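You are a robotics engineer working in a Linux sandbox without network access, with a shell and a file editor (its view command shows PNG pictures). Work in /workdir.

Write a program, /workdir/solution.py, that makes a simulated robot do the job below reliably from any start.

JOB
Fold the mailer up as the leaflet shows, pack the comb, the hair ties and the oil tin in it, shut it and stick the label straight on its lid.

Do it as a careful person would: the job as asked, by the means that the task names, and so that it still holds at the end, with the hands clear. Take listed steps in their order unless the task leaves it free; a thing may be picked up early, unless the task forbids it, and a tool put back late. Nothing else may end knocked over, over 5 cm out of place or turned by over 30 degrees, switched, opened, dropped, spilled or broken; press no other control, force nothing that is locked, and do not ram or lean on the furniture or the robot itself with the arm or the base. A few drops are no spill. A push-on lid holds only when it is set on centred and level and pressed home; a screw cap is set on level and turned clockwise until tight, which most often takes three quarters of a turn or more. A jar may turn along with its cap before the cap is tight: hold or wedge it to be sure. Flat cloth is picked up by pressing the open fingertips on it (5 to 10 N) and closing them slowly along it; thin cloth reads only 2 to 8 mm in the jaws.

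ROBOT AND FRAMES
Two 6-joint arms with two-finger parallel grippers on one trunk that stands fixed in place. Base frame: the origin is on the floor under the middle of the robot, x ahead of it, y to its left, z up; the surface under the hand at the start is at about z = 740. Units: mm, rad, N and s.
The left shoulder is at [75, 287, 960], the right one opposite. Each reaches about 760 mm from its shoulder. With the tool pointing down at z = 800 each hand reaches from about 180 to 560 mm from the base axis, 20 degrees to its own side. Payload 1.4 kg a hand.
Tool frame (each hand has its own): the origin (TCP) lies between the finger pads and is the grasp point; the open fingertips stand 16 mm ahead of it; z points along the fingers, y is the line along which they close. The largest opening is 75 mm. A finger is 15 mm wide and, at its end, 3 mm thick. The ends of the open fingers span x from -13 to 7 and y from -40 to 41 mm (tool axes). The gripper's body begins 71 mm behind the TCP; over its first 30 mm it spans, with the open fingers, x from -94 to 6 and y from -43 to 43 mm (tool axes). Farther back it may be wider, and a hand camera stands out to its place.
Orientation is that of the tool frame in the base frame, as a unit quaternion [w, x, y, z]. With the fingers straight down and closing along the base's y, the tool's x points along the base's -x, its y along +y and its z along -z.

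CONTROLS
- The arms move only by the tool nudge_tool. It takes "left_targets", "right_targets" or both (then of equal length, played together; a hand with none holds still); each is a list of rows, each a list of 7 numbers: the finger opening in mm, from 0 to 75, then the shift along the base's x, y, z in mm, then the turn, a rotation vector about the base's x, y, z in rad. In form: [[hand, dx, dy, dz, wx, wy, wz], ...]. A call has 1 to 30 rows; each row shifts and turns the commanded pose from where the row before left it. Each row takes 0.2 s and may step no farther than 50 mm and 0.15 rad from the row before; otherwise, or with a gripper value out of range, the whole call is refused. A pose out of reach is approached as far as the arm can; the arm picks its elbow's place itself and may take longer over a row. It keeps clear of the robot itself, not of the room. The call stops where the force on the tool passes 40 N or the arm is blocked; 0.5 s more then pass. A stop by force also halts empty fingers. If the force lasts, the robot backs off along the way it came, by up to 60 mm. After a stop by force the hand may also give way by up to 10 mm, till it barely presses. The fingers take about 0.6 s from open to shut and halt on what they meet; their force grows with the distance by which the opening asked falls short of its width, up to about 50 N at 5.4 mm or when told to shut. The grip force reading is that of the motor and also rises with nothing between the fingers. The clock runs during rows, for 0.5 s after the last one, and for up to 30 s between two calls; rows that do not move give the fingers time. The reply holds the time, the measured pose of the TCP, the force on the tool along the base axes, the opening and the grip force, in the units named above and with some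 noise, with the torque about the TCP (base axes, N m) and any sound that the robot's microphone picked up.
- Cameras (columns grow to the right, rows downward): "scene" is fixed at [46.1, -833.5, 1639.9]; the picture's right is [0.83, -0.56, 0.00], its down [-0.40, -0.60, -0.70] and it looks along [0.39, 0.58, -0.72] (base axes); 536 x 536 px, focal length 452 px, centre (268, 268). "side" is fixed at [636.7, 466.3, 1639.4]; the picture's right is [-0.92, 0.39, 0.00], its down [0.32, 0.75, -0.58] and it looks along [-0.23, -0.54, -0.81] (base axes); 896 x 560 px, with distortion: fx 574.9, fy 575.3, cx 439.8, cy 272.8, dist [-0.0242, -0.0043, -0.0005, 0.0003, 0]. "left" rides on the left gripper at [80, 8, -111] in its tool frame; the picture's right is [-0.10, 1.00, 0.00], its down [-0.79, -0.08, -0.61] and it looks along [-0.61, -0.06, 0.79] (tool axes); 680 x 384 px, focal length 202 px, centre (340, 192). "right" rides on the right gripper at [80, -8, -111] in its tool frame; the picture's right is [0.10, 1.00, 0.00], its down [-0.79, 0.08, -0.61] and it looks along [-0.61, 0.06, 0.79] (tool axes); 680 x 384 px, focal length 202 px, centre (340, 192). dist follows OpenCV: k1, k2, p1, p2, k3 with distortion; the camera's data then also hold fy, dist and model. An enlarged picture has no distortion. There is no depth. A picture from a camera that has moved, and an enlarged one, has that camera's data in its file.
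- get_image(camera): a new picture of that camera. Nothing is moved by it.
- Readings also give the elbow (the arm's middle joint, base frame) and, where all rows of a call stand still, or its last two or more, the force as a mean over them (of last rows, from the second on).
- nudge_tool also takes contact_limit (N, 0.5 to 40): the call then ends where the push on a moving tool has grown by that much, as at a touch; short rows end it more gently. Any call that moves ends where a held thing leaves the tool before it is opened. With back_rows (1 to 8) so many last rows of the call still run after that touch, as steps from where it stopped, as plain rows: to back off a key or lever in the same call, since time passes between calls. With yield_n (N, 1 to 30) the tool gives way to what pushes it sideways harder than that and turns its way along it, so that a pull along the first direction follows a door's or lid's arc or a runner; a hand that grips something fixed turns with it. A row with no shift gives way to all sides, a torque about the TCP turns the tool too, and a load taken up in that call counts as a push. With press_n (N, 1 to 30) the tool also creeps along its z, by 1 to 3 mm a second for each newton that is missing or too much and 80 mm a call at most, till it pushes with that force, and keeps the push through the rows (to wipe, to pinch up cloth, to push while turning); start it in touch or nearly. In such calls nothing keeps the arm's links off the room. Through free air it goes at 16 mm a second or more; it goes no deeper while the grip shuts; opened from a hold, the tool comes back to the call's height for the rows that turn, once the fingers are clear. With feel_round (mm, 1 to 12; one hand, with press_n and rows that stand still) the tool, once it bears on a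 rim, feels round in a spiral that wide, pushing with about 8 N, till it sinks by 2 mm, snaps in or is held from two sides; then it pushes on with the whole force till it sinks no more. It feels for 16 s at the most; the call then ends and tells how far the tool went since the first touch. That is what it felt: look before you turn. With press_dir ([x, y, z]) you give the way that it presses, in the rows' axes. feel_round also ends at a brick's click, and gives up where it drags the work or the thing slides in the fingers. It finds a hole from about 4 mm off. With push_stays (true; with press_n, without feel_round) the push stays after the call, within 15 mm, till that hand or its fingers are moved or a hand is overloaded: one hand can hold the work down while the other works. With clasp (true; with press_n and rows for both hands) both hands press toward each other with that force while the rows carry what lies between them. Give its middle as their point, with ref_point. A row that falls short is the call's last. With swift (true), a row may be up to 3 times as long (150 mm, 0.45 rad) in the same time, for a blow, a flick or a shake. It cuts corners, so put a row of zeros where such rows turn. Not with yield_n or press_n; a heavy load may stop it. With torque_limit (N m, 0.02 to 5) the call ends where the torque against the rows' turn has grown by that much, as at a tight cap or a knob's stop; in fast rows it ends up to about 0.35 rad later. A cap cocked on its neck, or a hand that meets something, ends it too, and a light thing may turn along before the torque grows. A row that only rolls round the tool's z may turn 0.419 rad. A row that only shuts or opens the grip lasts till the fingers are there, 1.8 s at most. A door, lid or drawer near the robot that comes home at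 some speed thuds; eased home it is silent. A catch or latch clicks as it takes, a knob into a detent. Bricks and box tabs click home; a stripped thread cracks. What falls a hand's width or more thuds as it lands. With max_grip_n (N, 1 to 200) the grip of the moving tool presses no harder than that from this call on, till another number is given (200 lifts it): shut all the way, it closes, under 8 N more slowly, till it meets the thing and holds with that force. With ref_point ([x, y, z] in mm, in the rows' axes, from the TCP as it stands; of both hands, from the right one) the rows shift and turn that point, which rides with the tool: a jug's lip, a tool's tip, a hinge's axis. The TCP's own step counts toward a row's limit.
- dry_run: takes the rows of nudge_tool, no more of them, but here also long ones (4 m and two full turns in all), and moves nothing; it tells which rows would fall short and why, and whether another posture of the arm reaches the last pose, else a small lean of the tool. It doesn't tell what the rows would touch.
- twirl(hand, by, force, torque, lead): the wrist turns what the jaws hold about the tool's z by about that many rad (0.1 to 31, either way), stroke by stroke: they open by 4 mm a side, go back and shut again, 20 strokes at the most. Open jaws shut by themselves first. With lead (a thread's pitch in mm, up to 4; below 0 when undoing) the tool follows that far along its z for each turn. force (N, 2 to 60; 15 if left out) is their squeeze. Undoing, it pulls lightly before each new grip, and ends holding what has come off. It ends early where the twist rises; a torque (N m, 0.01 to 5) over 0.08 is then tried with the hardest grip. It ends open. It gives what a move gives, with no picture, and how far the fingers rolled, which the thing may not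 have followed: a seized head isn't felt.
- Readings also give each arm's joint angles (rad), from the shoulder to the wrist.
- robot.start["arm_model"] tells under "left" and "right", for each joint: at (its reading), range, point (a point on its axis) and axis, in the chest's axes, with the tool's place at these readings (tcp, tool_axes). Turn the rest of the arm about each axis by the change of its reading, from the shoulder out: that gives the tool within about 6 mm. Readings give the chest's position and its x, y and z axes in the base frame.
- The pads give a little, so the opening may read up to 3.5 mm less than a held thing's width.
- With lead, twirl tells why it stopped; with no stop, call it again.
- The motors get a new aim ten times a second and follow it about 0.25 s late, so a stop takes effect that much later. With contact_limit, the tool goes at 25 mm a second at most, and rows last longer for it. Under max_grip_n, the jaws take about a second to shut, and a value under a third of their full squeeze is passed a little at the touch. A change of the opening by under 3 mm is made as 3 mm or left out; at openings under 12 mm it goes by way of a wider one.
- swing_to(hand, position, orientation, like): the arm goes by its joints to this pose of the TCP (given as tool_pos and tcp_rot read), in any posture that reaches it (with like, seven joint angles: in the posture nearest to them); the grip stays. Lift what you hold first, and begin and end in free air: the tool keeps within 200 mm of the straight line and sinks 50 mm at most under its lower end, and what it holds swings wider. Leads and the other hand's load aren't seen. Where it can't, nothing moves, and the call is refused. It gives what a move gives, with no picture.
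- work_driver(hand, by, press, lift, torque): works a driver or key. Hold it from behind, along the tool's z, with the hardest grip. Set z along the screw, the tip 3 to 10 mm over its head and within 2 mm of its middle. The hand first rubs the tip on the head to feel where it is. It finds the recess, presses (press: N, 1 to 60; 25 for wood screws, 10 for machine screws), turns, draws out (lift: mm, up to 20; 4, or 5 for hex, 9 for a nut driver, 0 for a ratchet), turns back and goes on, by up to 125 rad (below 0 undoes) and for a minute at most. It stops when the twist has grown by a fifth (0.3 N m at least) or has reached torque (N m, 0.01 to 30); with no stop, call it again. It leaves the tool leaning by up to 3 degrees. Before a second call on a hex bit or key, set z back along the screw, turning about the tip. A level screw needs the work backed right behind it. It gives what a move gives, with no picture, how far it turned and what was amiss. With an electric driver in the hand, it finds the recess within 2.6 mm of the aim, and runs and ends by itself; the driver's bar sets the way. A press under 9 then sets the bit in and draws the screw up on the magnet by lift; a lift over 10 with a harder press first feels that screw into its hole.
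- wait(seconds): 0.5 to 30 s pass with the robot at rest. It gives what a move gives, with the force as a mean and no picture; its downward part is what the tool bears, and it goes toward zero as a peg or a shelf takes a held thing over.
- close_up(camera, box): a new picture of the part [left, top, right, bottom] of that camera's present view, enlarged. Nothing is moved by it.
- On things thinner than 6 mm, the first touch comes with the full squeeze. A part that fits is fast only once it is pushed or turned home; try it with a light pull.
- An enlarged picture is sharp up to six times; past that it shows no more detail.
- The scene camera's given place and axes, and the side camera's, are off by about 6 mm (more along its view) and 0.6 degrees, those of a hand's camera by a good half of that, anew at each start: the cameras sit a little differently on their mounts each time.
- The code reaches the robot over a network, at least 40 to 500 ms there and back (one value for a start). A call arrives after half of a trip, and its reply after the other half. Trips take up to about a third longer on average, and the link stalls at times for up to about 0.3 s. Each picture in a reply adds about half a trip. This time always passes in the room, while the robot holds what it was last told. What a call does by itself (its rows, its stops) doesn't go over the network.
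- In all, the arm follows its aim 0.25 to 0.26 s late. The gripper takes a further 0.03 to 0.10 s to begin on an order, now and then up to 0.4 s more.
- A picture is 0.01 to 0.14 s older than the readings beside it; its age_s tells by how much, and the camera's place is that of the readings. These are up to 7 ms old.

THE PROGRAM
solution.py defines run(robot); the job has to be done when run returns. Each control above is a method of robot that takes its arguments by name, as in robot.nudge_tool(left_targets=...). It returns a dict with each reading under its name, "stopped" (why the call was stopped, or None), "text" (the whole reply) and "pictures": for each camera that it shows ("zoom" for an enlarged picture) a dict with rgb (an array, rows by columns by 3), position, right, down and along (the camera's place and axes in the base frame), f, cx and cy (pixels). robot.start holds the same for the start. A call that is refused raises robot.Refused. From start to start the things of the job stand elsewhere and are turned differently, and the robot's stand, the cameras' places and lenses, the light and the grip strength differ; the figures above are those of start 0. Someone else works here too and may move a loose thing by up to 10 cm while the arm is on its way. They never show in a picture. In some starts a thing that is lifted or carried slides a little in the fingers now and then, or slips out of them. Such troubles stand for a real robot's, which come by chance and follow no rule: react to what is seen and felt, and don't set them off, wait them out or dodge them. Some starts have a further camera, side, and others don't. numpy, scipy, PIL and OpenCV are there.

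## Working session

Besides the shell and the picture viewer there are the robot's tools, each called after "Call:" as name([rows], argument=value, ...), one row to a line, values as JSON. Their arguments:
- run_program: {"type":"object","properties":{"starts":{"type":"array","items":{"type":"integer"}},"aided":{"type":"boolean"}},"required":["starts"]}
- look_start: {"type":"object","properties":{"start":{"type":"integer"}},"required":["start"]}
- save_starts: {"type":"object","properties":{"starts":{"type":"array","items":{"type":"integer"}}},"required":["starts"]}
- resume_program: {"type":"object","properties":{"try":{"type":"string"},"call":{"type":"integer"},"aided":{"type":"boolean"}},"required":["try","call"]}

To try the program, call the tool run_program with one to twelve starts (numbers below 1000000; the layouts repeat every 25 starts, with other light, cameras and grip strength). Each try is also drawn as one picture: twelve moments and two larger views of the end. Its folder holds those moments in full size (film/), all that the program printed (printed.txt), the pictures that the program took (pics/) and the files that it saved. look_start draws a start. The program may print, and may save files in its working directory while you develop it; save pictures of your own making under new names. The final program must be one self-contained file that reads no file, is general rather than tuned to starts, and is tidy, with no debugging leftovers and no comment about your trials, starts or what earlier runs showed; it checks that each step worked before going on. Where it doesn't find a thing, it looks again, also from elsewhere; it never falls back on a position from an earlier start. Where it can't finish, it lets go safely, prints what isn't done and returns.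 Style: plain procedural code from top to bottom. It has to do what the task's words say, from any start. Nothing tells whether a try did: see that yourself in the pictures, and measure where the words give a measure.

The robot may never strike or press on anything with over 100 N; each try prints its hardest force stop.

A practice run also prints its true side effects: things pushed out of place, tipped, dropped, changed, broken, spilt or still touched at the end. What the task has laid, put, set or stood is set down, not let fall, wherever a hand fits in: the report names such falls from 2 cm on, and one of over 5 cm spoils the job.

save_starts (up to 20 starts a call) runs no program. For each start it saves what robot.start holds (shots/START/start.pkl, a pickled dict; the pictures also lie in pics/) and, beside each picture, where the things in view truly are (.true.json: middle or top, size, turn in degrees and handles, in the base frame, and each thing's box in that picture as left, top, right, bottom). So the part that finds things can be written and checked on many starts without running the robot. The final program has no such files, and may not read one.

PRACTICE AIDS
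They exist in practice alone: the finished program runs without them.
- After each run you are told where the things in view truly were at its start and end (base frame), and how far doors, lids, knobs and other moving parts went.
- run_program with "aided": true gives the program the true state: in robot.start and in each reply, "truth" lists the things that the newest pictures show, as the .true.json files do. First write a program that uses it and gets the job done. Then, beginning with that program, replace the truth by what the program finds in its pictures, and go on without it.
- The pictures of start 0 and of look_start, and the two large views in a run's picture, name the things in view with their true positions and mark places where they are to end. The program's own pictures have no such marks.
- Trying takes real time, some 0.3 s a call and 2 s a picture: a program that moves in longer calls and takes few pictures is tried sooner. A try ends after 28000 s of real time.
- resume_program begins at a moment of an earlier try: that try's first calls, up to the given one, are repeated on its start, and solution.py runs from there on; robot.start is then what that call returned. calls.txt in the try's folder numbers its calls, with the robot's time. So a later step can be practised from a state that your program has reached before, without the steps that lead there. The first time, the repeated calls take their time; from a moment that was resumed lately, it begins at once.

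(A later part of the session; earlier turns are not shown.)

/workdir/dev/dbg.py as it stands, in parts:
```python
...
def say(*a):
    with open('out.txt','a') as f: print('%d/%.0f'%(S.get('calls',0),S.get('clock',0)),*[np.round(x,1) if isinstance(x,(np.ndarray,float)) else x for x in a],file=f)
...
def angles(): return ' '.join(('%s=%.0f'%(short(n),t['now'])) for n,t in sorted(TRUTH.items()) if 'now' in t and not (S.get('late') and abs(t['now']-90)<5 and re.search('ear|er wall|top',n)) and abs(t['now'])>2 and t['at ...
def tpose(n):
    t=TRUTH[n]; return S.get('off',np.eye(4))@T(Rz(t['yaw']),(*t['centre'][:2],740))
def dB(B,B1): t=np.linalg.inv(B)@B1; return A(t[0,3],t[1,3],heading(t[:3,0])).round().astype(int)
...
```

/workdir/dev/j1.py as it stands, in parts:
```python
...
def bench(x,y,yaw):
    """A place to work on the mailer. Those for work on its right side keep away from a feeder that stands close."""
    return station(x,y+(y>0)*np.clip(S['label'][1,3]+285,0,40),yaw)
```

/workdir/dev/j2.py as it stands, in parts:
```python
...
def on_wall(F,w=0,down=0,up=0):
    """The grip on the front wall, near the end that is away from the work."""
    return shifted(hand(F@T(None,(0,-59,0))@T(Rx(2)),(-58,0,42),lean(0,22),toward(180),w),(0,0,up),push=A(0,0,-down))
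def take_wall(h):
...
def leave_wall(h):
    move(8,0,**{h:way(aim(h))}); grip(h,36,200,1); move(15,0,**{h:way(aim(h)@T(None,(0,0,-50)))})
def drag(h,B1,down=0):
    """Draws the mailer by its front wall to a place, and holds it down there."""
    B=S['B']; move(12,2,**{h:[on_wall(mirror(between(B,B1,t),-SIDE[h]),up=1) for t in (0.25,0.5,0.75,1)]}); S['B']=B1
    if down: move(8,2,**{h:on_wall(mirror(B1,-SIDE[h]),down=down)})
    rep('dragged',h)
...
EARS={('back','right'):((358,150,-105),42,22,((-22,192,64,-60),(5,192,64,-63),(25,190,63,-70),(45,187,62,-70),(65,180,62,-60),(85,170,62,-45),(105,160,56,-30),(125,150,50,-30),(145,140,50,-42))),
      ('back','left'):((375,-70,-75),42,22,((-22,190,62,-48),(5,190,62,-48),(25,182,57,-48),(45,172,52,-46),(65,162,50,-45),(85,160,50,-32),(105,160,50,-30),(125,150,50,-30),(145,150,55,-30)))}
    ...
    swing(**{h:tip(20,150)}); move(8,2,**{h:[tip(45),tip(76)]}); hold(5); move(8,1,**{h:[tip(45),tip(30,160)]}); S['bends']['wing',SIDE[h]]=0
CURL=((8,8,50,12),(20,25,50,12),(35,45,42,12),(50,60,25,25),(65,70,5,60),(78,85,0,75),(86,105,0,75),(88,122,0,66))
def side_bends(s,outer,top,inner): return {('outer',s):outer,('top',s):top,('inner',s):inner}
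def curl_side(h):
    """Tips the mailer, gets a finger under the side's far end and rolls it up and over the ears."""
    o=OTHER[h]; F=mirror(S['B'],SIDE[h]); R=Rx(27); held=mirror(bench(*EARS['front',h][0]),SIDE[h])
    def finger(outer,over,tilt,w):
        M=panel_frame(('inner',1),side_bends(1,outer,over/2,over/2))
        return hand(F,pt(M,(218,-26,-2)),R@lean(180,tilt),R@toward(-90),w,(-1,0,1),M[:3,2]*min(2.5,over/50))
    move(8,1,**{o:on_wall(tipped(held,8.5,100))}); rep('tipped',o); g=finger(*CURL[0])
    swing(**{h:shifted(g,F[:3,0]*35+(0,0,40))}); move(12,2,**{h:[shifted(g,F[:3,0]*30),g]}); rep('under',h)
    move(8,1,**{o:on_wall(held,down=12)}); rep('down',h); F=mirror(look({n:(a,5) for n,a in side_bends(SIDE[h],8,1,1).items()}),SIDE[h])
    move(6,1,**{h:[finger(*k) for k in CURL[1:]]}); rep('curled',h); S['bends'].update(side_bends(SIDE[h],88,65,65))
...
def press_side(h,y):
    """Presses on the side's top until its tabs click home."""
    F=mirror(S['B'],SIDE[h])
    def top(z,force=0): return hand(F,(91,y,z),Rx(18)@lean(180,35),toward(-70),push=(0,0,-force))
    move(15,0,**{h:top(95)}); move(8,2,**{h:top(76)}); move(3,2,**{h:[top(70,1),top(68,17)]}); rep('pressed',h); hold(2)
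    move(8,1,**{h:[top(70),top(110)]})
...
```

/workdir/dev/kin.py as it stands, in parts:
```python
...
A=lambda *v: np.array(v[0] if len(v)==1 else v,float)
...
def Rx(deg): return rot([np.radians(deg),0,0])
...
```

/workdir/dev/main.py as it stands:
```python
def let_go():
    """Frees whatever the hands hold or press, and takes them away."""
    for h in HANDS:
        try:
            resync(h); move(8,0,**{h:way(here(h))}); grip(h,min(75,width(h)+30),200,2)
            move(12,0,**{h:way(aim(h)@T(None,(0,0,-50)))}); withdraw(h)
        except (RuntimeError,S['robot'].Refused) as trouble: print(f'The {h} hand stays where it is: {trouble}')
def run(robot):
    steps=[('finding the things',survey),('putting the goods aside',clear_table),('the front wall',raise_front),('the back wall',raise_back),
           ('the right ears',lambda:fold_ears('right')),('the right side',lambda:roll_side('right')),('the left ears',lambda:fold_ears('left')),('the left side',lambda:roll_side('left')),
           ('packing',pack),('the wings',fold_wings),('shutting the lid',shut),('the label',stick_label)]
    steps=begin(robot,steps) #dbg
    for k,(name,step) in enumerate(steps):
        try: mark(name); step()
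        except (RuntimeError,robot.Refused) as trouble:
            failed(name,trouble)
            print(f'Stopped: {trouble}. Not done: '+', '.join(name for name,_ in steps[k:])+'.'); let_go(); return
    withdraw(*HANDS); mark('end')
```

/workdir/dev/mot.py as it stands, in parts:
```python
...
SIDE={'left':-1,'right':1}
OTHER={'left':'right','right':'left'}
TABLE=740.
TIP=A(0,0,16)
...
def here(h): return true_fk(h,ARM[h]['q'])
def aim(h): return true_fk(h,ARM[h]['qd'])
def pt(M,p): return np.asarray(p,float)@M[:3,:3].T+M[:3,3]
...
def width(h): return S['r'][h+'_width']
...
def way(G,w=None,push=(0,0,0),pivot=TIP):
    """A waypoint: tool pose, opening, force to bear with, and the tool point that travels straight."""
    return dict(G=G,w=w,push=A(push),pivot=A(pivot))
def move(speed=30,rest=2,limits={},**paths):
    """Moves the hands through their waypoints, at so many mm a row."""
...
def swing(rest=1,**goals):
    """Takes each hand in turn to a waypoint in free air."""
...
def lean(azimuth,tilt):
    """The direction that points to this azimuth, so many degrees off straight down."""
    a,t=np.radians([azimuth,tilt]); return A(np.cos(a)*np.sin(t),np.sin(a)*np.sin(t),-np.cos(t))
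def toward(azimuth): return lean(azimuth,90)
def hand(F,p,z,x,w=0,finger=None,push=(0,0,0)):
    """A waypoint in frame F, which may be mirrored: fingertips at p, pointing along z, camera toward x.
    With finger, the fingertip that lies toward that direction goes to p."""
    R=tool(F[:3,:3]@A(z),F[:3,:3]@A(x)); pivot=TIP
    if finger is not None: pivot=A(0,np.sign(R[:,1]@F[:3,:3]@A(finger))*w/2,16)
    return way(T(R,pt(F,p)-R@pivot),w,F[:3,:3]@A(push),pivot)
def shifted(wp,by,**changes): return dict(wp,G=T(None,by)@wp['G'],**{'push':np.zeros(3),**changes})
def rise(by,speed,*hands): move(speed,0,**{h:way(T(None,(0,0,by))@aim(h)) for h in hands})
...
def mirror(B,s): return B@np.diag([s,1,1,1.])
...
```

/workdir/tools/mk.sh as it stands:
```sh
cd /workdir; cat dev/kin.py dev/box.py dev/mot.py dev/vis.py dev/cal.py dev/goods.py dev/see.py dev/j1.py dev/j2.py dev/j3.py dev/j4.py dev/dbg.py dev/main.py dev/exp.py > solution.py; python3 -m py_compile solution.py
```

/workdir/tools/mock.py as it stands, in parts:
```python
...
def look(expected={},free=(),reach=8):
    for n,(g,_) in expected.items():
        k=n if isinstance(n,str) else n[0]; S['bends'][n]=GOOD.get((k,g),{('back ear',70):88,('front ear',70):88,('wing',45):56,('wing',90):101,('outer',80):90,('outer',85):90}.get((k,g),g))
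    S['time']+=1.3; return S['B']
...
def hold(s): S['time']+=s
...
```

```bash
cd /workdir && ls old runs | tr '\n' ' '; grep -n -A22 "def lock" old/s1.py | head -60; cat runs/075*/out.txt | cut -c1-150 | tail -48
```

```text
old: blob.py dbg.py e1.py e10.py e11.py e12.py e13.py e14.py e15.py e2.py e3.py e4.py e5.py e6.py e7.py e8.py e9.py mot1.py mot_old.py s1.py s2.py vis0.py  runs: 003_start11 004_start11 005_start22 006_start22 007_start22 008_start22 009_start22 010_start22 011_start22 011_start6 012_start22 013_start22 014_start22 015_start22 016_start22 017_start22 018_start22 019_start22 020_start22 021_start22 022_start22 023_start22 024_start22 025_start22 026_start22 027_start22 028_start22 029_start22 030_start22 031_start22 032_start22 033_start22 034_start22 035_start22 036_start22 037_start22 038_start22 039_start22 040_start22 041_start22 042_start22 043_start22 044_start22 045_start22 046_start22 047_start22 048_start22 049_start22 050_start22 051_start22 052_start22 053_start22 054_start22 055_start22 056_start22 057_start22 058_start22 059_start22 060_start22 061_start22 062_start22 063_start22 064_start22 065_start22 066_start22 067_start22 068_start22 069_start22 070_start22 071_start0 071_start13 071_start3 071_start9 073_start100 073_start108 073_start109 073_start113 074_start105 074_start108 074_start109 074_start113 074_start122 074_start123 075_start113 170:def lock_side(h,first):
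171-    o=OTHER[h]; F=mirror(S['B'],SIDE[h]); R=Rx(24)
172-    def lid(y): return hand(F,(-116,y,135),lean(0,25),toward(-90))
173-    def f(w,z,down=4): return hand(F,(100,-20,z),R@lean(0,0),R@toward(-90),w,(1,0,0),(0,0,-down))
174-    if first: leave_wall(o); look(); swing(**{o:lid(125)}); move(8,1,**{o:[lid(70),lid(55)]}); rep('nudged',o)
175-    F=mirror(look(),SIDE[h]); move(5,1,**{h:f(45,48,0)}); rep('a',h)
176-    for w,z in ((32,48),(29,41),(26,34),(23,28),(20,23),(17,19),(14,15),(14,9)): move(2,1,**{h:f(w,z)}); rep('w%d z%d'%(w,z),h)
177-    for _ in range(2): grip(h,0,200,3); rep('squeezed',h); grip(h,14,200,2); rep('eased',h)
178-    move(3,1,**{h:f(14,14,0)}); grip(h,30,200,2); rep('open',h); rise(75,15,h); S['bends'].update({(n,SIDE[h]):90 for n in ('outer','top','inner')})
179-    press_side(h)
180-    if first: move(10,0,**{o:lid(110)})
181-    else: leave_wall(o)
182-def press_side(h):
183-    F=mirror(look(),SIDE[h])
184-    def top(z,f=0): return hand(F,(91,-20,z),Rx(18)@lean(180,35),toward(-70),0,push=(0,0,-f))
185-    move(15,0,**{h:top(95)}); move(8,2,**{h:top(76)}); move(3,2,**{h:[top(70,1),top(68,17)]}); rep('pressed',h); hold(2)
186-    move(8,1,**{h:[top(70),top(110)]}); rep('off',h)
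187-def clear_wing(h):
188-    F=mirror(look(),SIDE[h])
189-    def f(y,x=135): return hand(F,(x,y,138),lean(125,55),toward(-60),0)
190-    swing(**{h:f(20,150)}); move(8,2,**{h:[f(45),f(76)]}); S['all']=1; rep('wing back',h); hold(5); rep('held',h)
191-    move(8,1,**{h:[f(45),f(30,160)]}); rep('off',h); hold(3); rep('later',h); S['all']=0
380/681 MARK the right side cpu 1 14:40:25
381/685 tipped l [-66 -60  49] e [-2  0  1] F [ 2 -3  2] w 2.5 o [ 0 -1  1] B [-2  1 -1] bw=78 fw=89 lbe=-12 lfe=-16 llw=8 low=6 rfe=88
383/692 under r [221 -24  17] e [ 1 -1 -1] F [3 0 2] w 11.8 o [-3  1  1] B [-3  1 -1] bw=78 fw=89 lbe=-12 lfe=-15 low=6 rfe=88
384/694 down r [220 -25  16] e [ 0 -1 -2] F [ 3 -1  2] w 11.8 o [-5  0  0] B [-2  1 -1] bw=78 fw=88 lbe=-12 lfe=-14 rfe=88 riw=6 row=11 rwt=7
388/694 LOOK35 scrilesi r8 n929 s0.85 b1.0 mv [-3  0 -1] err [-1 -1  1] outer+ 11(0)/11 top+ 6(2)/7 inner+ 7(3)/6
390/708 curled r [ 93 -26  47] e [ 9  0 -3] F [1 1 4] w 65.4 o [-5  0  0] B [ 1  1 -1] fw=88 lfe=-14 rbe=94 rfe=90 riw=62 row=90 rwt=66
394/708 LOOK36 scrilesi r8 n702 s0.83 b1.0 mv [0 0 0] err [-1 -1  1] backE+ 88(1)/94
394/708 FORCE 8
395/711 a [ 80 -23  47] e [ 0 -3  1] F [ 4 -3  0] w 45.0 1.3 rot [0 0 0] [ 1  1 -1] bw=80 fw=88 riw=60 row=89 rwt=64
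396/714 b [ 88 -21  30] e [ 0 -1 10] F [ 0 -1  6] w 25.7 2.7 rot [0 0 0] [ 1  1 -1] bw=81 fw=88 riw=94 row=90 rwt=63
398/719 closed [ 97 -20  28] e [2 0 0] F [-3  2 -1] w 8.4 49.9 rot [0 0 0] [ 1  1 -1] bw=82 fw=88 riw=117 row=90 rwt=63
399/720 slide 4 [ 97 -20  26] e [2 0 2] F [ 2  0 10] w 9.0 9.0 rot [ 0 -1  0] [ 1  2 -1] bw=82 fw=88 riw=117 row=90 rwt=63
400/722 slide 8 [ 98 -21  25] e [ 3 -1  5] F [ 1 -1 15] w 9.0 9.9 rot [ 0 -1  0] [ 1  2 -1] bw=82 fw=88 riw=117 row=90 rwt=63
401/724 slide 12 [ 97 -21  18] e [ 2 -1  2] F [ 1 -1 16] w 9.3 10.5 rot [0 0 0] [ 1  2 -1] bw=83 fw=88 riw=115 row=90 rwt=65
402/725 slide 16 [ 98 -22   5] e [ 3 -2 -7] F [ 1  0 17] w 9.3 11.4 rot [ 0 -1  1] [ 1  2 -1] bw=83 fw=88 riw=112 row=90 rwt=68
404/728 open [ 93 -21   6] e [-5  1  2] F [0 1 1] w 16.1 1.3 rot [1 1 0] [ 1  2 -1] bw=83 fw=88 riw=109 row=90 rwt=65
406/735 wide [ 90 -19  50] e [-8  1  4] F [-1  0 -2] w 46.8 0.0 rot [0 2 0] [1 2 0] bw=83 fw=88 riw=83 row=84 rwt=45
410/735 LOOK37 scrilesi r8 n683 s0.84 b1.0 mv [1 1 0] err [-1 -1  0] outer+ 85(0)/84 top+ 65(2)/45 inner+ 65(3)/83
410/735 FORCE 5
411/740 a [ 81 -20  47] e [2 1 1] F [ 4 -2  1] w 46.8 0.1 rot [ 0 -1  0] [1 1 0] bw=83 fw=88 riw=83 row=86 rwt=45
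412/743 b [ 89 -19  24] e [2 2 4] F [0 0 3] w 25.4 1.4 rot [ 1 -1  0] [1 1 0] bw=83 fw=88 riw=104 row=90 rwt=56
414/747 closed [ 96 -19  22] e [ 2  2 -6] F [-5  3 -4] w 9.0 3.7 rot [0 0 0] [1 1 0] bw=83 fw=88 riw=118 row=90 rwt=62
415/749 slide 4 [ 96 -21  20] e [ 2  0 -4] F [0 1 5] w 9.0 3.4 rot [0 0 0] [ 1  1 -1] bw=83 fw=88 riw=118 row=90 rwt=62
416/750 slide 8 [ 96 -21  15] e [ 2  0 -5] F [-1  0  7] w 9.3 5.0 rot [0 0 0] [ 1  1 -1] bw=83 fw=88 riw=117 row=90 rwt=63
417/752 slide 12 [ 97 -23   2] e [  3  -2 -14] F [-2  1  8] w 9.3 5.3 rot [0 0 0] [ 1  1 -1] bw=83 fw=88 riw=114 row=90 rwt=66
419/756 open [ 99 -23   3] e [2 1 1] F [0 1 5] w 16.1 0.1 rot [ 0 -1  0] [ 1  1 -1] bw=83 fw=88 riw=114 row=90 rwt=66
421/763 wide [ 93 -18  49] e [-4  3  3] F [-1  0 -1] w 46.2 0.3 rot [1 1 0] [1 1 0] bw=83 fw=88 riw=86 row=85 rwt=46
425/763 LOOK38 scrilesi r8 n690 s0.84 b1.0 mv [0 0 0] err [-1 -1  0] outer+ 86(0)/85 top+ 66(2)/46 inner+ 65(3)/86
425/763 FORCE 12
426/767 a [ 82 -18  47] e [3 3 1] F [ 5 -2  1] w 46.2 0.4 rot [0 0 0] [1 1 0] bw=83 fw=88 riw=84 row=85 rwt=44
427/770 b [ 89 -18  24] e [2 3 4] F [1 1 3] w 26.0 0.9 rot [ 1 -1  0] [1 1 0] bw=83 fw=88 riw=105 row=90 rwt=56
429/775 closed [ 96 -19  21] e [ 3  2 -7] F [-4  4 -3] w 8.4 25.9 rot [1 0 0] [ 1  1 -1] bw=83 fw=88 riw=120 row=90 rwt=60
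430/776 slide 4 [ 97 -20  20] e [ 3  1 -4] F [0 1 7] w 8.4 25.8 rot [ 0 -1  0] [ 1  1 -1] bw=83 fw=88 riw=120 row=90 rwt=60
431/778 slide 8 [ 97 -20  19] e [ 3  1 -1] F [ 1  0 11] w 8.4 25.9 rot [ 0 -1  0] [ 1  1 -1] bw=83 fw=88 riw=120 row=90 rwt=60
432/780 slide 12 [ 96 -22  19] e [ 2 -1  3] F [ 2  0 19] w 8.4 25.6 rot [ 0 -1  0] [ 1  1 -1] bw=83 fw=88 riw=120 row=90 rwt=60
433/781 slide 16 [ 97 -22  17] e [ 3 -1  5] F [ 1 -1 23] w 8.7 25.7 rot [ 0 -1  0] [ 1  1 -1] bw=83 fw=88 riw=119 row=90 rwt=60
434/782 TEXT ["right hand out of reach, approached as far as the arm can: row 1 (row 1: the arm would meet the robot's body; short by 6.0 mm and 0.017
435/784 TEXT ["right hand out of reach, approached as far as the arm can: row 2 (row 2: the arm would meet the robot's body; short by 4.0 mm and 0.017
436/785 slide 20 [ 96 -22  18] e [ 2 -1 10] F [ 5 -4 24] w 8.7 25.9 rot [ 0 -1  0] [ 1  1 -1] bw=83 fw=88 riw=118 row=90 rwt=61
437/786 TEXT ["right hand out of reach, approached as far as the arm can: row 1 (row 1: the arm would meet the robot's body; short by 5.0 mm and 0.017
438/787 TEXT ["right hand out of reach, approached as far as the arm can: row 1 (row 1: the arm would meet the robot's body; short by 17.0 mm and 0.03
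439/788 TEXT ["right hand out of reach, approached as far as the arm can: row 1 (row 1: the arm would meet the robot's body; short by 6.0 mm and 0.017
439/788 slide 24 [ 96 -22  17] e [0 0 0] F [ 4 -3 26] w 8.7 25.3 rot [0 0 0] [ 1  1 -1] bw=83 fw=88 riw=118 row=90 rwt=62
441/791 open [ 90 -15  26] e [-6  7  8] F [ 4 -1 -4] w 16.1 2.3 rot [1 0 1] [0 3 1] bw=83 fw=88 riw=114 row=90 rwt=58
443/798 wide [78 -8 61] e [-19  13  15] F [ 1 -1 -2] w 45.9 0.2 rot [2 1 1] [0 3 1] bw=82 fw=88 riw=72 row=89 rwt=38
447/798 LOOK39 scrilesi r8 n693 s0.84 b1.0 mv [-2  2  1] err [-1  0  0] outer+ 89(0)/89 top+ 66(3)/37 inner+ 65(3)/72
```

```bash
cd /workdir && for s in 105 122 113; do python3 tools/log.py 074_start$s 'curled' | cut -c1-135 | sed 's/ lbe=-\?[0-9]*//;s/ lfe=-\?[0-9]*//' | grep -v TEXT | head -16; done; echo; for s in 105 122 113 109 108; do echo == $s; grep -E ' (press [0-9]+|held|done|off|at) [lr] |MARK' runs/074_start$s/out.txt | sed -n '/MARK the back/,/MARK the right side/p' | awk '{printf "%s:",$2; for(i=3;i<=NF;i++) if($i~/^(bw|fw|rbe|rfe)=/) printf "%s,",$i; printf " "}'; echo; done
```

```text
== 074_start105
482/810 curled r [92 -23 48] e [7 3 -1] F [0 -1 4] w 66.4 o [-4 0 0] B [0 1 0] fw=88 rbe=95 rfe=90 riw=71 row=90 rwt=55
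487/823 nudged l [-116 55 135] e [0 0 0] F [0 3 0] w 0.0 o [8 2 -5] B [2 -1 1] fw=88 llw=10 rbe=89 rfe=89 riw=71 row=88 rwt=58
491/823 LOOK47 scrilesi r8 n790 s0.82 b1.1 mv [1 -1 1] err [-1 0 0] back 91(0) top+ 65(2)/58 inner+ 66(3)/71
492/827 a r [79 -18 47] e [1 2 -1] F [3 -2 0] w 45.4 o [0 1 0] B [0 2 2] bw=90 fw=88 llw=10 rbe=90 rfe=90 riw=70 row=90 rwt=55
494/831 squeezed r [85 -19 45] e [-7 1 9] F [-2 0 1] w 8.5 o [-1 2 0] B [-12 3 1] fw=88 llw=10 rbe=90 rfe=90 riw=111 row=90 rwt=
498/838 slid 13 r [99 -31 5] e [4 -11 -23] F [-1 0 6] w 9.2 o [-1 2 -1] B [1 -2 0] bw=91 fw=87 llw=9 rbe=90 rfe=90 riw=109 row=9
505/848 LOOK48 scrilesi r8 n629 s0.77 b1.1 mv [1 -1 0] err [0 0 0] top+ 78(3)/71 inner+ 102(3)/109
507/854 wall l [-60 -61 40] e [-2 -1 -2] F [-2 -1 4] w 2.6 o [-3 -1 0] B [0 1 0] bw=90 fw=88 rbe=90 rfe=90 riw=109 row=90 rwt=7
510/859 open r [92 -30 4] e [-6 0 -1] F [-1 0 2] w 26.4 o [-2 0 -2] B [0 1 0] bw=90 fw=88 rbe=90 rfe=90 riw=105 row=89 rwt=65
511/860 up r [94 -29 80] e [-4 2 0] F [0 0 0] w 26.4 o [-2 -1 -2] B [0 2 0] fw=88 rbe=88 rfe=89 riw=66 row=58 rwt=41
515/860 LOOK49 scrilesi r8 n779 s0.74 b1.1 mv [0 2 0] err [0 -1 0] outer+ 56(0)/56 top+ 53(3)/41 inner+ 135(3)/66
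515/860 FAILED the right side the right side does not lock ['<lambda>', 'roll_side', 'insist']
== 074_start122
355/617 curled r [92 -28 45] e [8 -2 -4] F [1 0 3] w 65.5 o [-6 -3 -1] B [0 2 0] fw=88 rbe=94 rfe=91 riw=60 row=90 rwt=68
360/632 nudged l [-114 57 136] e [2 2 1] F [-1 4 0] w 0.0 o [7 -2 -6] B [2 1 0] fw=88 llw=9 rbe=90 rfe=91 riw=59 row=89 rwt=70
364/632 LOOK32 scrilesi r8 n878 s0.85 b0.8 mv [2 0 1] err [0 -1 1] back 91(0) backE+ 83(1)/90 inner+ 66(3)/59
365/635 a r [78 -21 48] e [1 -1 0] F [3 -1 0] w 45.0 o [1 2 0] B [0 5 1] fw=88 llw=9 rbe=90 rfe=90 riw=56 row=90 rwt=69
367/639 squeezed r [81 -19 47] e [-11 1 11] F [-2 1 2] w 12.5 o [1 3 0] B [-15 6 2] fw=88 llw=10 lid=2 rbe=90 rfe=90 riw=87 row
374/651 slid 20 r [84 -25 -1] e [-11 -5 -16] F [-2 1 14] w 19.8 o [0 3 0] B [-11 4 1] fw=85 llw=10 rbe=90 rfe=89 riw=95 row=89 
377/662 STOPPED stopped in row 28 (left hand): the arm was blocked (arm near the other arm); the commanded
382/664 LOOK33 scrilesi r8 n657 s0.84 b0.9 mv [-11 3 2] err [0 -2 1] backE+ 82(1)/90 inner+ 102(3)/96
384/670 wall l [-59 -59 48] e [-1 2 6] F [-1 -1 6] w 2.5 o [-3 6 2] B [1 6 -1] bw=91 fw=87 rbe=90 rfe=90 riw=97 row=89 rwt=74
386/673 STOPPED stopped in row 1 (right hand): the held thing left the tool; the commanded pose is now the
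388/677 open r [95 -25 2] e [1 6 3] F [0 3 1] w 25.8 o [0 1 5] B [1 6 -1] bw=91 fw=87 rbe=90 rfe=90 riw=107 row=90 rwt=70
389/678 up r [95 -33 72] e [1 -2 -2] F [0 -1 -1] w 26.0 o [0 2 5] B [1 6 -1] fw=87 rbe=89 rfe=89 riw=64 row=78 rwt=47
393/678 LOOK34 scrilesi r8 n838 s0.78 b0.9 mv [1 4 0] err [0 -1 1] backE+ 80(1)/88 outer+ 57(0)/57 top+ 90(8)/47 inner+ 97(8)/63
393/678 FAILED the right side the right side does not lock ['<lambda>', 'roll_side', 'insist']
== 074_start113
390/707 curled r [93 -25 48] e [8 1 -1] F [1 0 3] w 65.4 o [-5 0 -1] B [1 1 -1] fw=88 rbe=95 rfe=90 riw=60 row=90 rwt=66
396/723 nudged l [-116 58 135] e [0 3 0] F [-1 3 0] w 0.0 o [9 0 -5] B [1 1 0] fw=88 llw=8 rbe=90 rfe=90 riw=60 row=90 rwt=70
400/723 LOOK36 scrilesi r8 n878 s0.86 b1.0 mv [0 0 1] err [0 -1 0] back 91(0) backE+ 82(1)/90 top+ 64(3)/70
401/727 a r [79 -20 48] e [1 0 0] F [3 -3 0] w 45.0 o [0 3 -1] B [0 3 2] fw=88 llw=8 rbe=90 rfe=90 riw=57 row=90 rwt=69
403/731 squeezed r [82 -20 44] e [-10 0 8] F [-3 0 2] w 11.5 o [-2 4 -1] B [-13 3 2] fw=88 llw=8 lid=2 rbe=90 rfe=90 riw=98 row
411/744 slid 20 r [84 -21 14] e [-11 -1 -1] F [1 -2 15] w 14.6 o [-2 4 0] B [-13 3 2] fw=88 llw=8 rbe=90 rfe=90 riw=101 row=90 
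416/759 RESYNC 6.0
423/762 LOOK37 scrilesi r8 n741 s0.86 b1.0 mv [-15 3 2] err [0 -1 0] backE+ 81(2)/90 top+ 78(3)/70
425/768 wall l [-61 -61 46] e [-3 -1 4] F [1 0 4] w 2.5 o [-6 1 3] B [-1 0 0] bw=91 fw=89 rbe=90 rfe=90 riw=105 row=90 rwt=70
428/774 open r [89 -24 17] e [-9 3 3] F [0 0 2] w 25.7 o [-4 -1 3] B [-1 1 1] bw=91 fw=89 rbe=90 rfe=89 riw=96 row=89 rwt=68
429/775 up r [90 -23 97] e [-8 4 8] F [1 0 -1] w 25.7 o [-4 -1 3] B [-1 1 1] fw=89 rbe=88 rfe=89 riw=63 row=52 rwt=45
433/775 LOOK38 scrilesi r8 n765 s0.72 b1.1 mv [-2 1 2] err [-2 -1 0] backE+ 81(1)/88 outer+ 51(0)/52 top+ 58(3)/45 inner+ 128(3)/63
433/775 FAILED the right side the right side does not lock ['<lambda>', 'roll_side', 'insist']

== 105
MARK: press:bw=144,fw=88,rbe=-17,rfe=-15, held:bw=145,fw=88,rbe=-20,rfe=-15, done:rbe=-8,rfe=-15, MARK: at:bw=82,fw=87,rbe=-11, held:bw=77,fw=87,rbe=149,rfe=-15, off:fw=87,rbe=88,rfe=-15, at:bw=76,fw=88,rbe=88,rfe=-15, held:bw=76,fw=88,rbe=88,rfe=151, off:fw=88,rbe=88,rfe=89, MARK: 
== 122
MARK: press:bw=147,fw=88,rbe=-26,rfe=-13, held:bw=148,fw=88,rbe=-28,rfe=-13, done:rbe=-13,rfe=-13, MARK: at:bw=84,fw=88,rbe=-18, held:bw=79,fw=88,rbe=148,rfe=-13, off:fw=88,rbe=88,rfe=-13, at:bw=79,fw=88,rbe=88,rfe=-13, held:bw=79,fw=88,rbe=88,rfe=154, off:fw=88,rbe=88,rfe=91, MARK: 
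== 113
MARK: press:bw=148,fw=87,rbe=-26,rfe=-14, held:bw=148,fw=87,rbe=-28,rfe=-14, done:rbe=-14,rfe=-14, MARK: at:bw=84,fw=87,rbe=-19, held:bw=79,fw=87,rbe=149,rfe=-14, off:fw=87,rbe=88,rfe=-14, at:bw=78,fw=88,rbe=88,rfe=-14, held:bw=78,fw=88,rbe=88,rfe=150, off:fw=88,rbe=88,rfe=88, MARK: 
== 109
MARK: press:bw=146,fw=88,rbe=-22,rfe=-14, held:bw=147,fw=88,rbe=-26,rfe=-14, done:rbe=-12,rfe=-14, MARK: at:bw=83,fw=88,rbe=-16, held:bw=78,fw=88,rbe=148,rfe=-14, off:fw=88,rbe=87,rfe=-14, at:bw=78,fw=88,rbe=87, held:bw=75,fw=88,rbe=151,rfe=-14, off:fw=88,rbe=90,rfe=-14, at:bw=75,fw=88,rbe=90, held:bw=73,fw=88,rbe=154,rfe=-14, off:fw=88,rbe=92,rfe=-14, at:bw=74,fw=88,rbe=92,rfe=-14, held:bw=74,fw=88,rbe=92,rfe=150, off:fw=88,rbe=92,rfe=89, at:bw=74,fw=88,rbe=92,rfe=89, held:bw=74,fw=88,rbe=92,rfe=157, off:fw=88,rbe=92,rfe=94, at:bw=74,fw=88,rbe=92,rfe=94, held:bw=74,fw=88,rbe=92,rfe=165, off:fw=88,rbe=92,rfe=99, 
== 108
MARK: press:bw=148,fw=88,rbe=-28,rfe=-15, held:bw=148,fw=88,rbe=-29,rfe=-15, done:rbe=-14,rfe=-15, 
```

```bash
cd /workdir
python3 - <<'EOF'
import re
s=open('/workdir/dev/j2.py').read()
s=s.replace("held=mirror(bench(*EARS['front',h][0]),SIDE[h])\n    def finger","held=mirror(bench(*ROLL_AT[h]),SIDE[h])\n    def finger")
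s=s.replace("CURL=((8,8","ROLL_AT={'right':(380,130,-90),'left':(385,-65,-88)}\nCURL=((8,8")
s=s.replace("(-58,0,42),lean(0,22),toward(180),w)","(-58,0,42),lean(0,27),toward(180),w)")
open('/workdir/dev/j2.py','w').write(s)
EOF
cat > dev/exp.py <<'EOF'
def rp(tag,h):
    I=np.linalg.inv(S['B']); f=lambda v:','.join(map(str,v.round().astype(int))); k=h[0]
    say(tag,f(pt(I@here(h),TIP)),'e',f(pt(I@here(h),TIP)-pt(I@aim(h),TIP)),'F',f(I[:3,:3]@A(S['r'][h+'_ft_force'])),'w',width(h),S['r'][h+'_finger_force'],'B',f(dB(S['B'],tpose('mailer'))),' '.join(x for x in angles().split() if re.match('bw|fw|lid|%s(iw|ow|wt)'%k,x)))
def roll_side(h):
    o=OTHER[h]; R=Rx(24); s=SIDE[h]; drag(o,bench(*ROLL_AT[h]),14); look(); curl_side(h); F=mirror(look(),SIDE[h])
    def clamp(w,z,down=0): return hand(F,(100,-20,z),R@lean(0,0),R@toward(-90),w,(1,0,0),(0,0,-down))
    def wing(y): return hand(F,(-116,y,135),lean(0,25),toward(-90))
    move(5,1,**{h:clamp(45,48)}); rp('a',h)
    move(3,1,**{h:[clamp(32,42,3),clamp(24,28,4),clamp(16,15,4)]}); rp('b',h)
    move(3,3,**{h:dict(clamp(10,13,4),w=5)}); rp('squeezed',h)
    move(3,1,**{h:clamp(11,13)}); move(4,2,**{h:clamp(11,34)}); rp('eased',h)
    leave_wall(o); rp('left',h); swing(**{o:wing(125)}); move(8,1,**{o:[wing(70),wing(55)]}); rp('nudged',h); hold(2); rp('2s',h)
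    for k in range(2):
        move(3,3,**{h:dict(clamp(10,34),w=7.7)}); rp('grip',h)
        for z,down in ((30,8),(26,14),(22,18),(16,22)):
            move(2,1,**{h:dict(clamp(10,z,down),w=7.7)}); rp('slide %d'%down,h)
            if pt(here(h),TIP)[2]<TABLE+12: break
        move(3,1,**{h:way(here(h),7.7)}); move(3,2,**{h:clamp(11,12)}); rp('eased',h)
        if k==0: move(4,2,**{h:clamp(11,34)}); rp('up',h)
    move(6,2,**{h:[shifted(clamp(24,14),F[:3,0]*7),shifted(clamp(70,30),F[:3,0]*40)]}); rp('wide',h); rise(65,15,h); rp('risen',h)
    look({('outer',s):(75,14),('top',s):(65,14),('inner',s):(85,15)})
    if S['bends']['outer',s]>80: press_side(h,-20); rp('pressed',h)
    move(10,0,**{o:wing(110)}); hold(5); rp('free',h)
    raise SystemExit
EOF
sh tools/mk.sh
```

```text
(no output)
```

Call:
resume_program(try="074_start113", call=380, aided=true)

```text
start 113: the program ran to its end; ended at 804 s after 60 calls; force stops 0; side effects: none; picture: runs/076_start113/film.png
truly, at the start (base frame, mm): mailer middle [308.0, 137.0, 741.0], turned -122.0 degrees; comb middle [667.0, 275.0, 748.0], turned -27.0 degrees; mailer inside top [311.0, 135.0, 743.0], turned -122.0 degrees; hair ties middle [625.0, 391.0, 748.0], turned 176.0 degrees; oil tin middle [351.0, 429.0, 749.0], turned -60.0 degrees; label middle [506.0, -213.0, 815.0], turned -126.0 degrees; mailer right outer wall middle [237.0, 26.0, 741.0], turned to -0.0 degrees (shut 90.0, open 0.0); mailer right wall top middle [218.0, -4.0, 741.0], turned to 0.0 degrees (shut 90.0, open 0.0); mailer right back ear middle [319.0, -14.0, 741.0], turned to 0.0 degrees (shut 90.0, open 0.0); mailer right inner wall middle [199.0, -34.0, 741.0], turned to 0.0 degrees (shut 90.0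, open 0.0); mailer right front ear middle [166.0, 83.0, 741.0], turned to -0.0 degrees (shut 90.0, open 0.0); mailer left front ear middle [297.0, 288.0, 741.0], turned to -0.0 degrees (shut 90.0, open 0.0); mailer back wall middle [385.0, 88.0, 741.0], turned to -0.0 degrees (shut 90.0, open 0.0); mailer right lid wing middle [401.0, -55.0, 741.0], turned to 0.0 degrees (shut 90.0, open 0.0); mailer front wall middle [231.0, 186.0, 741.0], turned to 0.0 degrees (shut 90.0, open 0.0); mailer left outer wall middle [378.0, 247.0, 741.0], turned to -0.0 degrees (shut 90.0, open 0.0)
truly, at the end (base frame, mm): mailer middle [362.0, 176.0, 741.0], turned -88.0 degrees; comb middle [549.0, 449.0, 748.0], turned 10.0 degrees; mailer inside top [366.0, 177.0, 743.0], turned -88.0 degrees; hair ties middle [321.0, 452.0, 748.0], turned -147.0 degrees; oil tin middle [423.0, 452.0, 749.0], turned -72.0 degrees; label middle [506.0, -213.0, 815.0], turned -126.0 degrees; mailer right wall top middle [366.0, 81.0, 806.0], turned to 92.9 degrees (shut 90.0, open 0.0); mailer left lid wing middle [412.0, 290.0, 864.0], turned to 7.9 degrees (shut 90.0, open 0.0); mailer right lid wing middle [424.0, 68.0, 864.0], turned to 0.9 degrees (shut 90.0, open 0.0); mailer right front ear middle [333.0, 80.0, 773.0], turned to 89.5 degrees (shut 90.0, open 0.0); mailer right outer wall middle [366.0, 78.0, 774.0], turned to 89.6 degrees (shut 90.0, open 0.0); mailer right inner wall middle [366.0, 85.0, 774.0], turned to 86.5 degrees (shut 90.0, open 0.0); mailer right back ear middle [398.0, 83.0, 773.0], turned to 89.5 degrees (shut 90.0, open 0.0); mailer left back ear middle [421.0, 300.0, 773.0], turned to -10.2 degrees (shut 90.0, open 0.0); mailer lid middle [420.0, 179.0, 864.0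], turned to 1.3 degrees (shut 90.0, open 0.0); mailer front wall middle [302.0, 174.0, 774.0], turned to 89.0 degrees (shut 90.0, open 0.0)
truly, parts that move: mailer right outer wall turns from 90 (shut) to 0 (open) degrees: -0 at the start, -0.9 to 90.4 on the way, 89.6 at the end; mailer right wall top turns from 90 (shut) to 0 (open) degrees: 0 at the start, -0.3 to 94 on the way, 92.9 at the end; mailer right back ear turns from 90 (shut) to 0 (open) degrees: 0 at the start, 0 to 90.3 on the way, 89.5 at the end; mailer right inner wall turns from 90 (shut) to 0 (open) degrees: 0 at the start, 0 to 108.1 on the way, 86.5 at the end; mailer right front ear turns from 90 (shut) to 0 (open) degrees: -0 at the start, -0 to 90.4 on the way, 89.5 at the end; mailer left front ear turns from 90 (shut) to 0 (open) degrees: -0 at the start, -21.7 to -0 on the way, -13.5 at the end; mailer back wall turns from 90 (shut) to 0 (open) degrees: -0 at the start, -0 to 89.8 on the way, 89.8 at the end; mailer right lid wing turns from 90 (shut) to 0 (open) degrees: 0 at the start, 0 to 1 on the way, 0.9 at the end
```

```bash
cd /workdir; cut -c1-150 runs/076*/out.txt
```

```text
380/681 MARK the right side cpu 1 14:54:17
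382/688 dragged l [-63 -75  41] e [ -5 -14  -1] F [ 0 -1 20] w 2.5 o [0 0 2] B [ -6 -15   1] bw=78 fw=92 lbe=-13 lfe=-14 llw=8 rfe=88
386/688 LOOK35 scrilesi r8 n966 s0.90 b1.1 mv [ -6 -16   1] err [-1 -1  0] 
387/692 tipped l [-64 -52  49] e [-6 -8  1] F [ 0 -4  6] w 2.5 o [0 0 2] B [-2  7  0] bw=82 fw=91 lbe=-11 lfe=-20 llw=8 low=7 rfe=88
389/699 under r [223 -24  14] e [ 3  0 -4] F [ 4 -1  2] w 11.8 o [-7 -7  1] B [-3  9  0] bw=82 fw=91 lbe=-10 lfe=-22 low=7 rfe=88
390/701 down r [221 -24  14] e [ 1  0 -4] F [ 3 -2  1] w 11.8 o [-9 -8  0] B [-3  9  0] bw=82 fw=89 lbe=-10 lfe=-14 rfe=88 riw=6 row=11 rwt=7
394/701 LOOK36 scrilesi r8 n943 s0.86 b1.0 mv [-4  8  0] err [0 0 0] outer+ 11(0)/11 top+ 6(3)/7 inner+ 7(3)/6
396/714 curled r [ 94 -26  48] e [ 9  0 -2] F [0 1 3] w 66.7 o [-9 -7  0] B [1 1 0] fw=89 lfe=-14 rbe=90 rfe=90 riw=51 row=90 rwt=75
400/714 LOOK37 scrilesi r8 n701 s0.83 b1.0 mv [0 1 0] err [-1 -1  0] top+ 65(3)/77 inner+ 65(3)/51
401/718 a 80,-24,47 e 2,-4,-1 F 3,-3,1 w 44.6 0.8 B 1,1,0 bw=84 fw=89 riw=44 row=90 rwt=78
402/722 b 92,-23,25 e 0,-3,10 F 1,-2,14 w 18.3 17.1 B 1,1,0 bw=85 fw=89 riw=86 row=90 rwt=80
403/724 squeezed 97,-22,26 e 2,-2,13 F 0,1,11 w 8.7 34.3 B 1,2,0 fw=89 riw=108 row=90 rwt=72
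405/728 eased 96,-22,31 e 1,-2,-3 F 0,0,-2 w 10.8 0.1 B 1,2,0 fw=89 riw=104 row=90 rwt=75
408/732 left 95,-22,32 e 1,-2,-2 F 1,-1,-2 w 10.8 0.1 B 1,2,0 fw=89 riw=104 row=90 rwt=75
411/745 nudged 94,-21,34 e 0,-1,0 F 0,0,-2 w 10.8 1.0 B -2,-4,3 fw=89 riw=104 row=90 rwt=75
412/748 2s 95,-21,34 e 1,-1,0 F 0,0,-2 w 10.8 0.7 B -2,-3,3 fw=89 riw=104 row=90 rwt=75
413/749 grip 95,-21,35 e 0,-1,1 F -3,2,0 w 9.0 19.3 B -1,-1,1 fw=89 lid=3 riw=105 row=90 rwt=75
414/751 slide 8 95,-23,31 e 0,-3,1 F -1,-1,15 w 9.0 19.6 B -1,-1,1 fw=89 lid=2 riw=105 row=90 rwt=75
415/752 slide 14 95,-24,30 e 0,-4,4 F 0,-1,21 w 9.0 20.4 B -1,-1,1 fw=89 lid=2 riw=101 row=90 rwt=80
416/754 TEXT ['heard: click, click']
416/754 slide 18 97,-26,28 e 2,-6,6 F 2,-2,27 w 9.0 19.6 B -1,-1,1 fw=89 lid=2 riw=100 row=90 rwt=80
417/756 slide 22 98,-26,22 e 3,-6,6 F 5,-3,29 w 9.3 21.3 B -1,-1,1 fw=89 lid=2 riw=100 row=90 rwt=80
419/761 eased 96,-21,7 e 1,-1,-5 F 1,0,0 w 11.2 0.0 B 0,-1,1 bw=90 fw=89 riw=99 row=90 rwt=80
420/764 up 94,-20,34 e 0,0,0 F 0,0,-2 w 11.2 0.4 B -2,-1,1 fw=89 riw=99 row=90 rwt=80
421/765 grip 95,-21,33 e 0,-1,-1 F -3,2,0 w 9.0 32.6 B -1,-1,1 fw=89 riw=100 row=90 rwt=80
422/767 slide 8 95,-21,32 e 0,-1,2 F 1,-1,13 w 9.0 32.4 B -1,-1,1 fw=89 riw=100 row=90 rwt=80
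423/768 slide 14 96,-23,30 e 1,-3,4 F 2,-2,21 w 9.0 32.2 B -1,-1,1 fw=89 riw=100 row=90 rwt=80
424/770 slide 18 98,-24,28 e 3,-4,6 F 1,-2,27 w 9.0 32.3 B -1,-1,1 fw=89 riw=100 row=90 rwt=80
425/772 slide 22 98,-27,23 e 3,-7,7 F 2,-2,30 w 9.0 31.5 B -1,-1,1 fw=89 riw=100 row=90 rwt=80
427/777 eased 97,-22,9 e 3,-2,-3 F 0,1,2 w 10.8 0.9 B 1,-1,1 bw=90 fw=89 riw=99 row=90 rwt=80
428/779 wide 104,-21,29 e -1,-1,-1 F -4,2,-1 w 70.1 0.1 B 1,-1,1 fw=89 riw=99 row=90 rwt=80
429/781 risen 101,-19,96 e -4,1,1 F 1,0,-1 w 70.1 0.1 B 1,-1,1 fw=89 riw=99 row=90 rwt=80
433/781 LOOK38 scrilesi r8 n932 s0.87 b1.0 mv [ 0 -2  1] err [-1 -1  1] backE+ 82(1)/90 outer+ 90(0)/90 top+ 58(3)/80 inner+ 85(15)/99
436/790 pressed r [ 94 -25  64] e [ 3 -5 -4] F [ 3 -1 22] w 0.0 o [-3  3  1] B [ 1  1 -1] fw=89 lbe=-10 llw=8 rbe=90 rfe=90 riw=86 row=90 rwt=94
438/796 pressed 90,-20,111 e -1,0,1 F -1,-1,-2 w 0.0 41.5 B 1,1,-1 riw=86 row=90 rwt=93
440/804 free 91,-20,111 e 0,0,1 F 0,0,-2 w 0.0 41.6 B 1,1,-1 fw=89 riw=86 row=90 rwt=93
```

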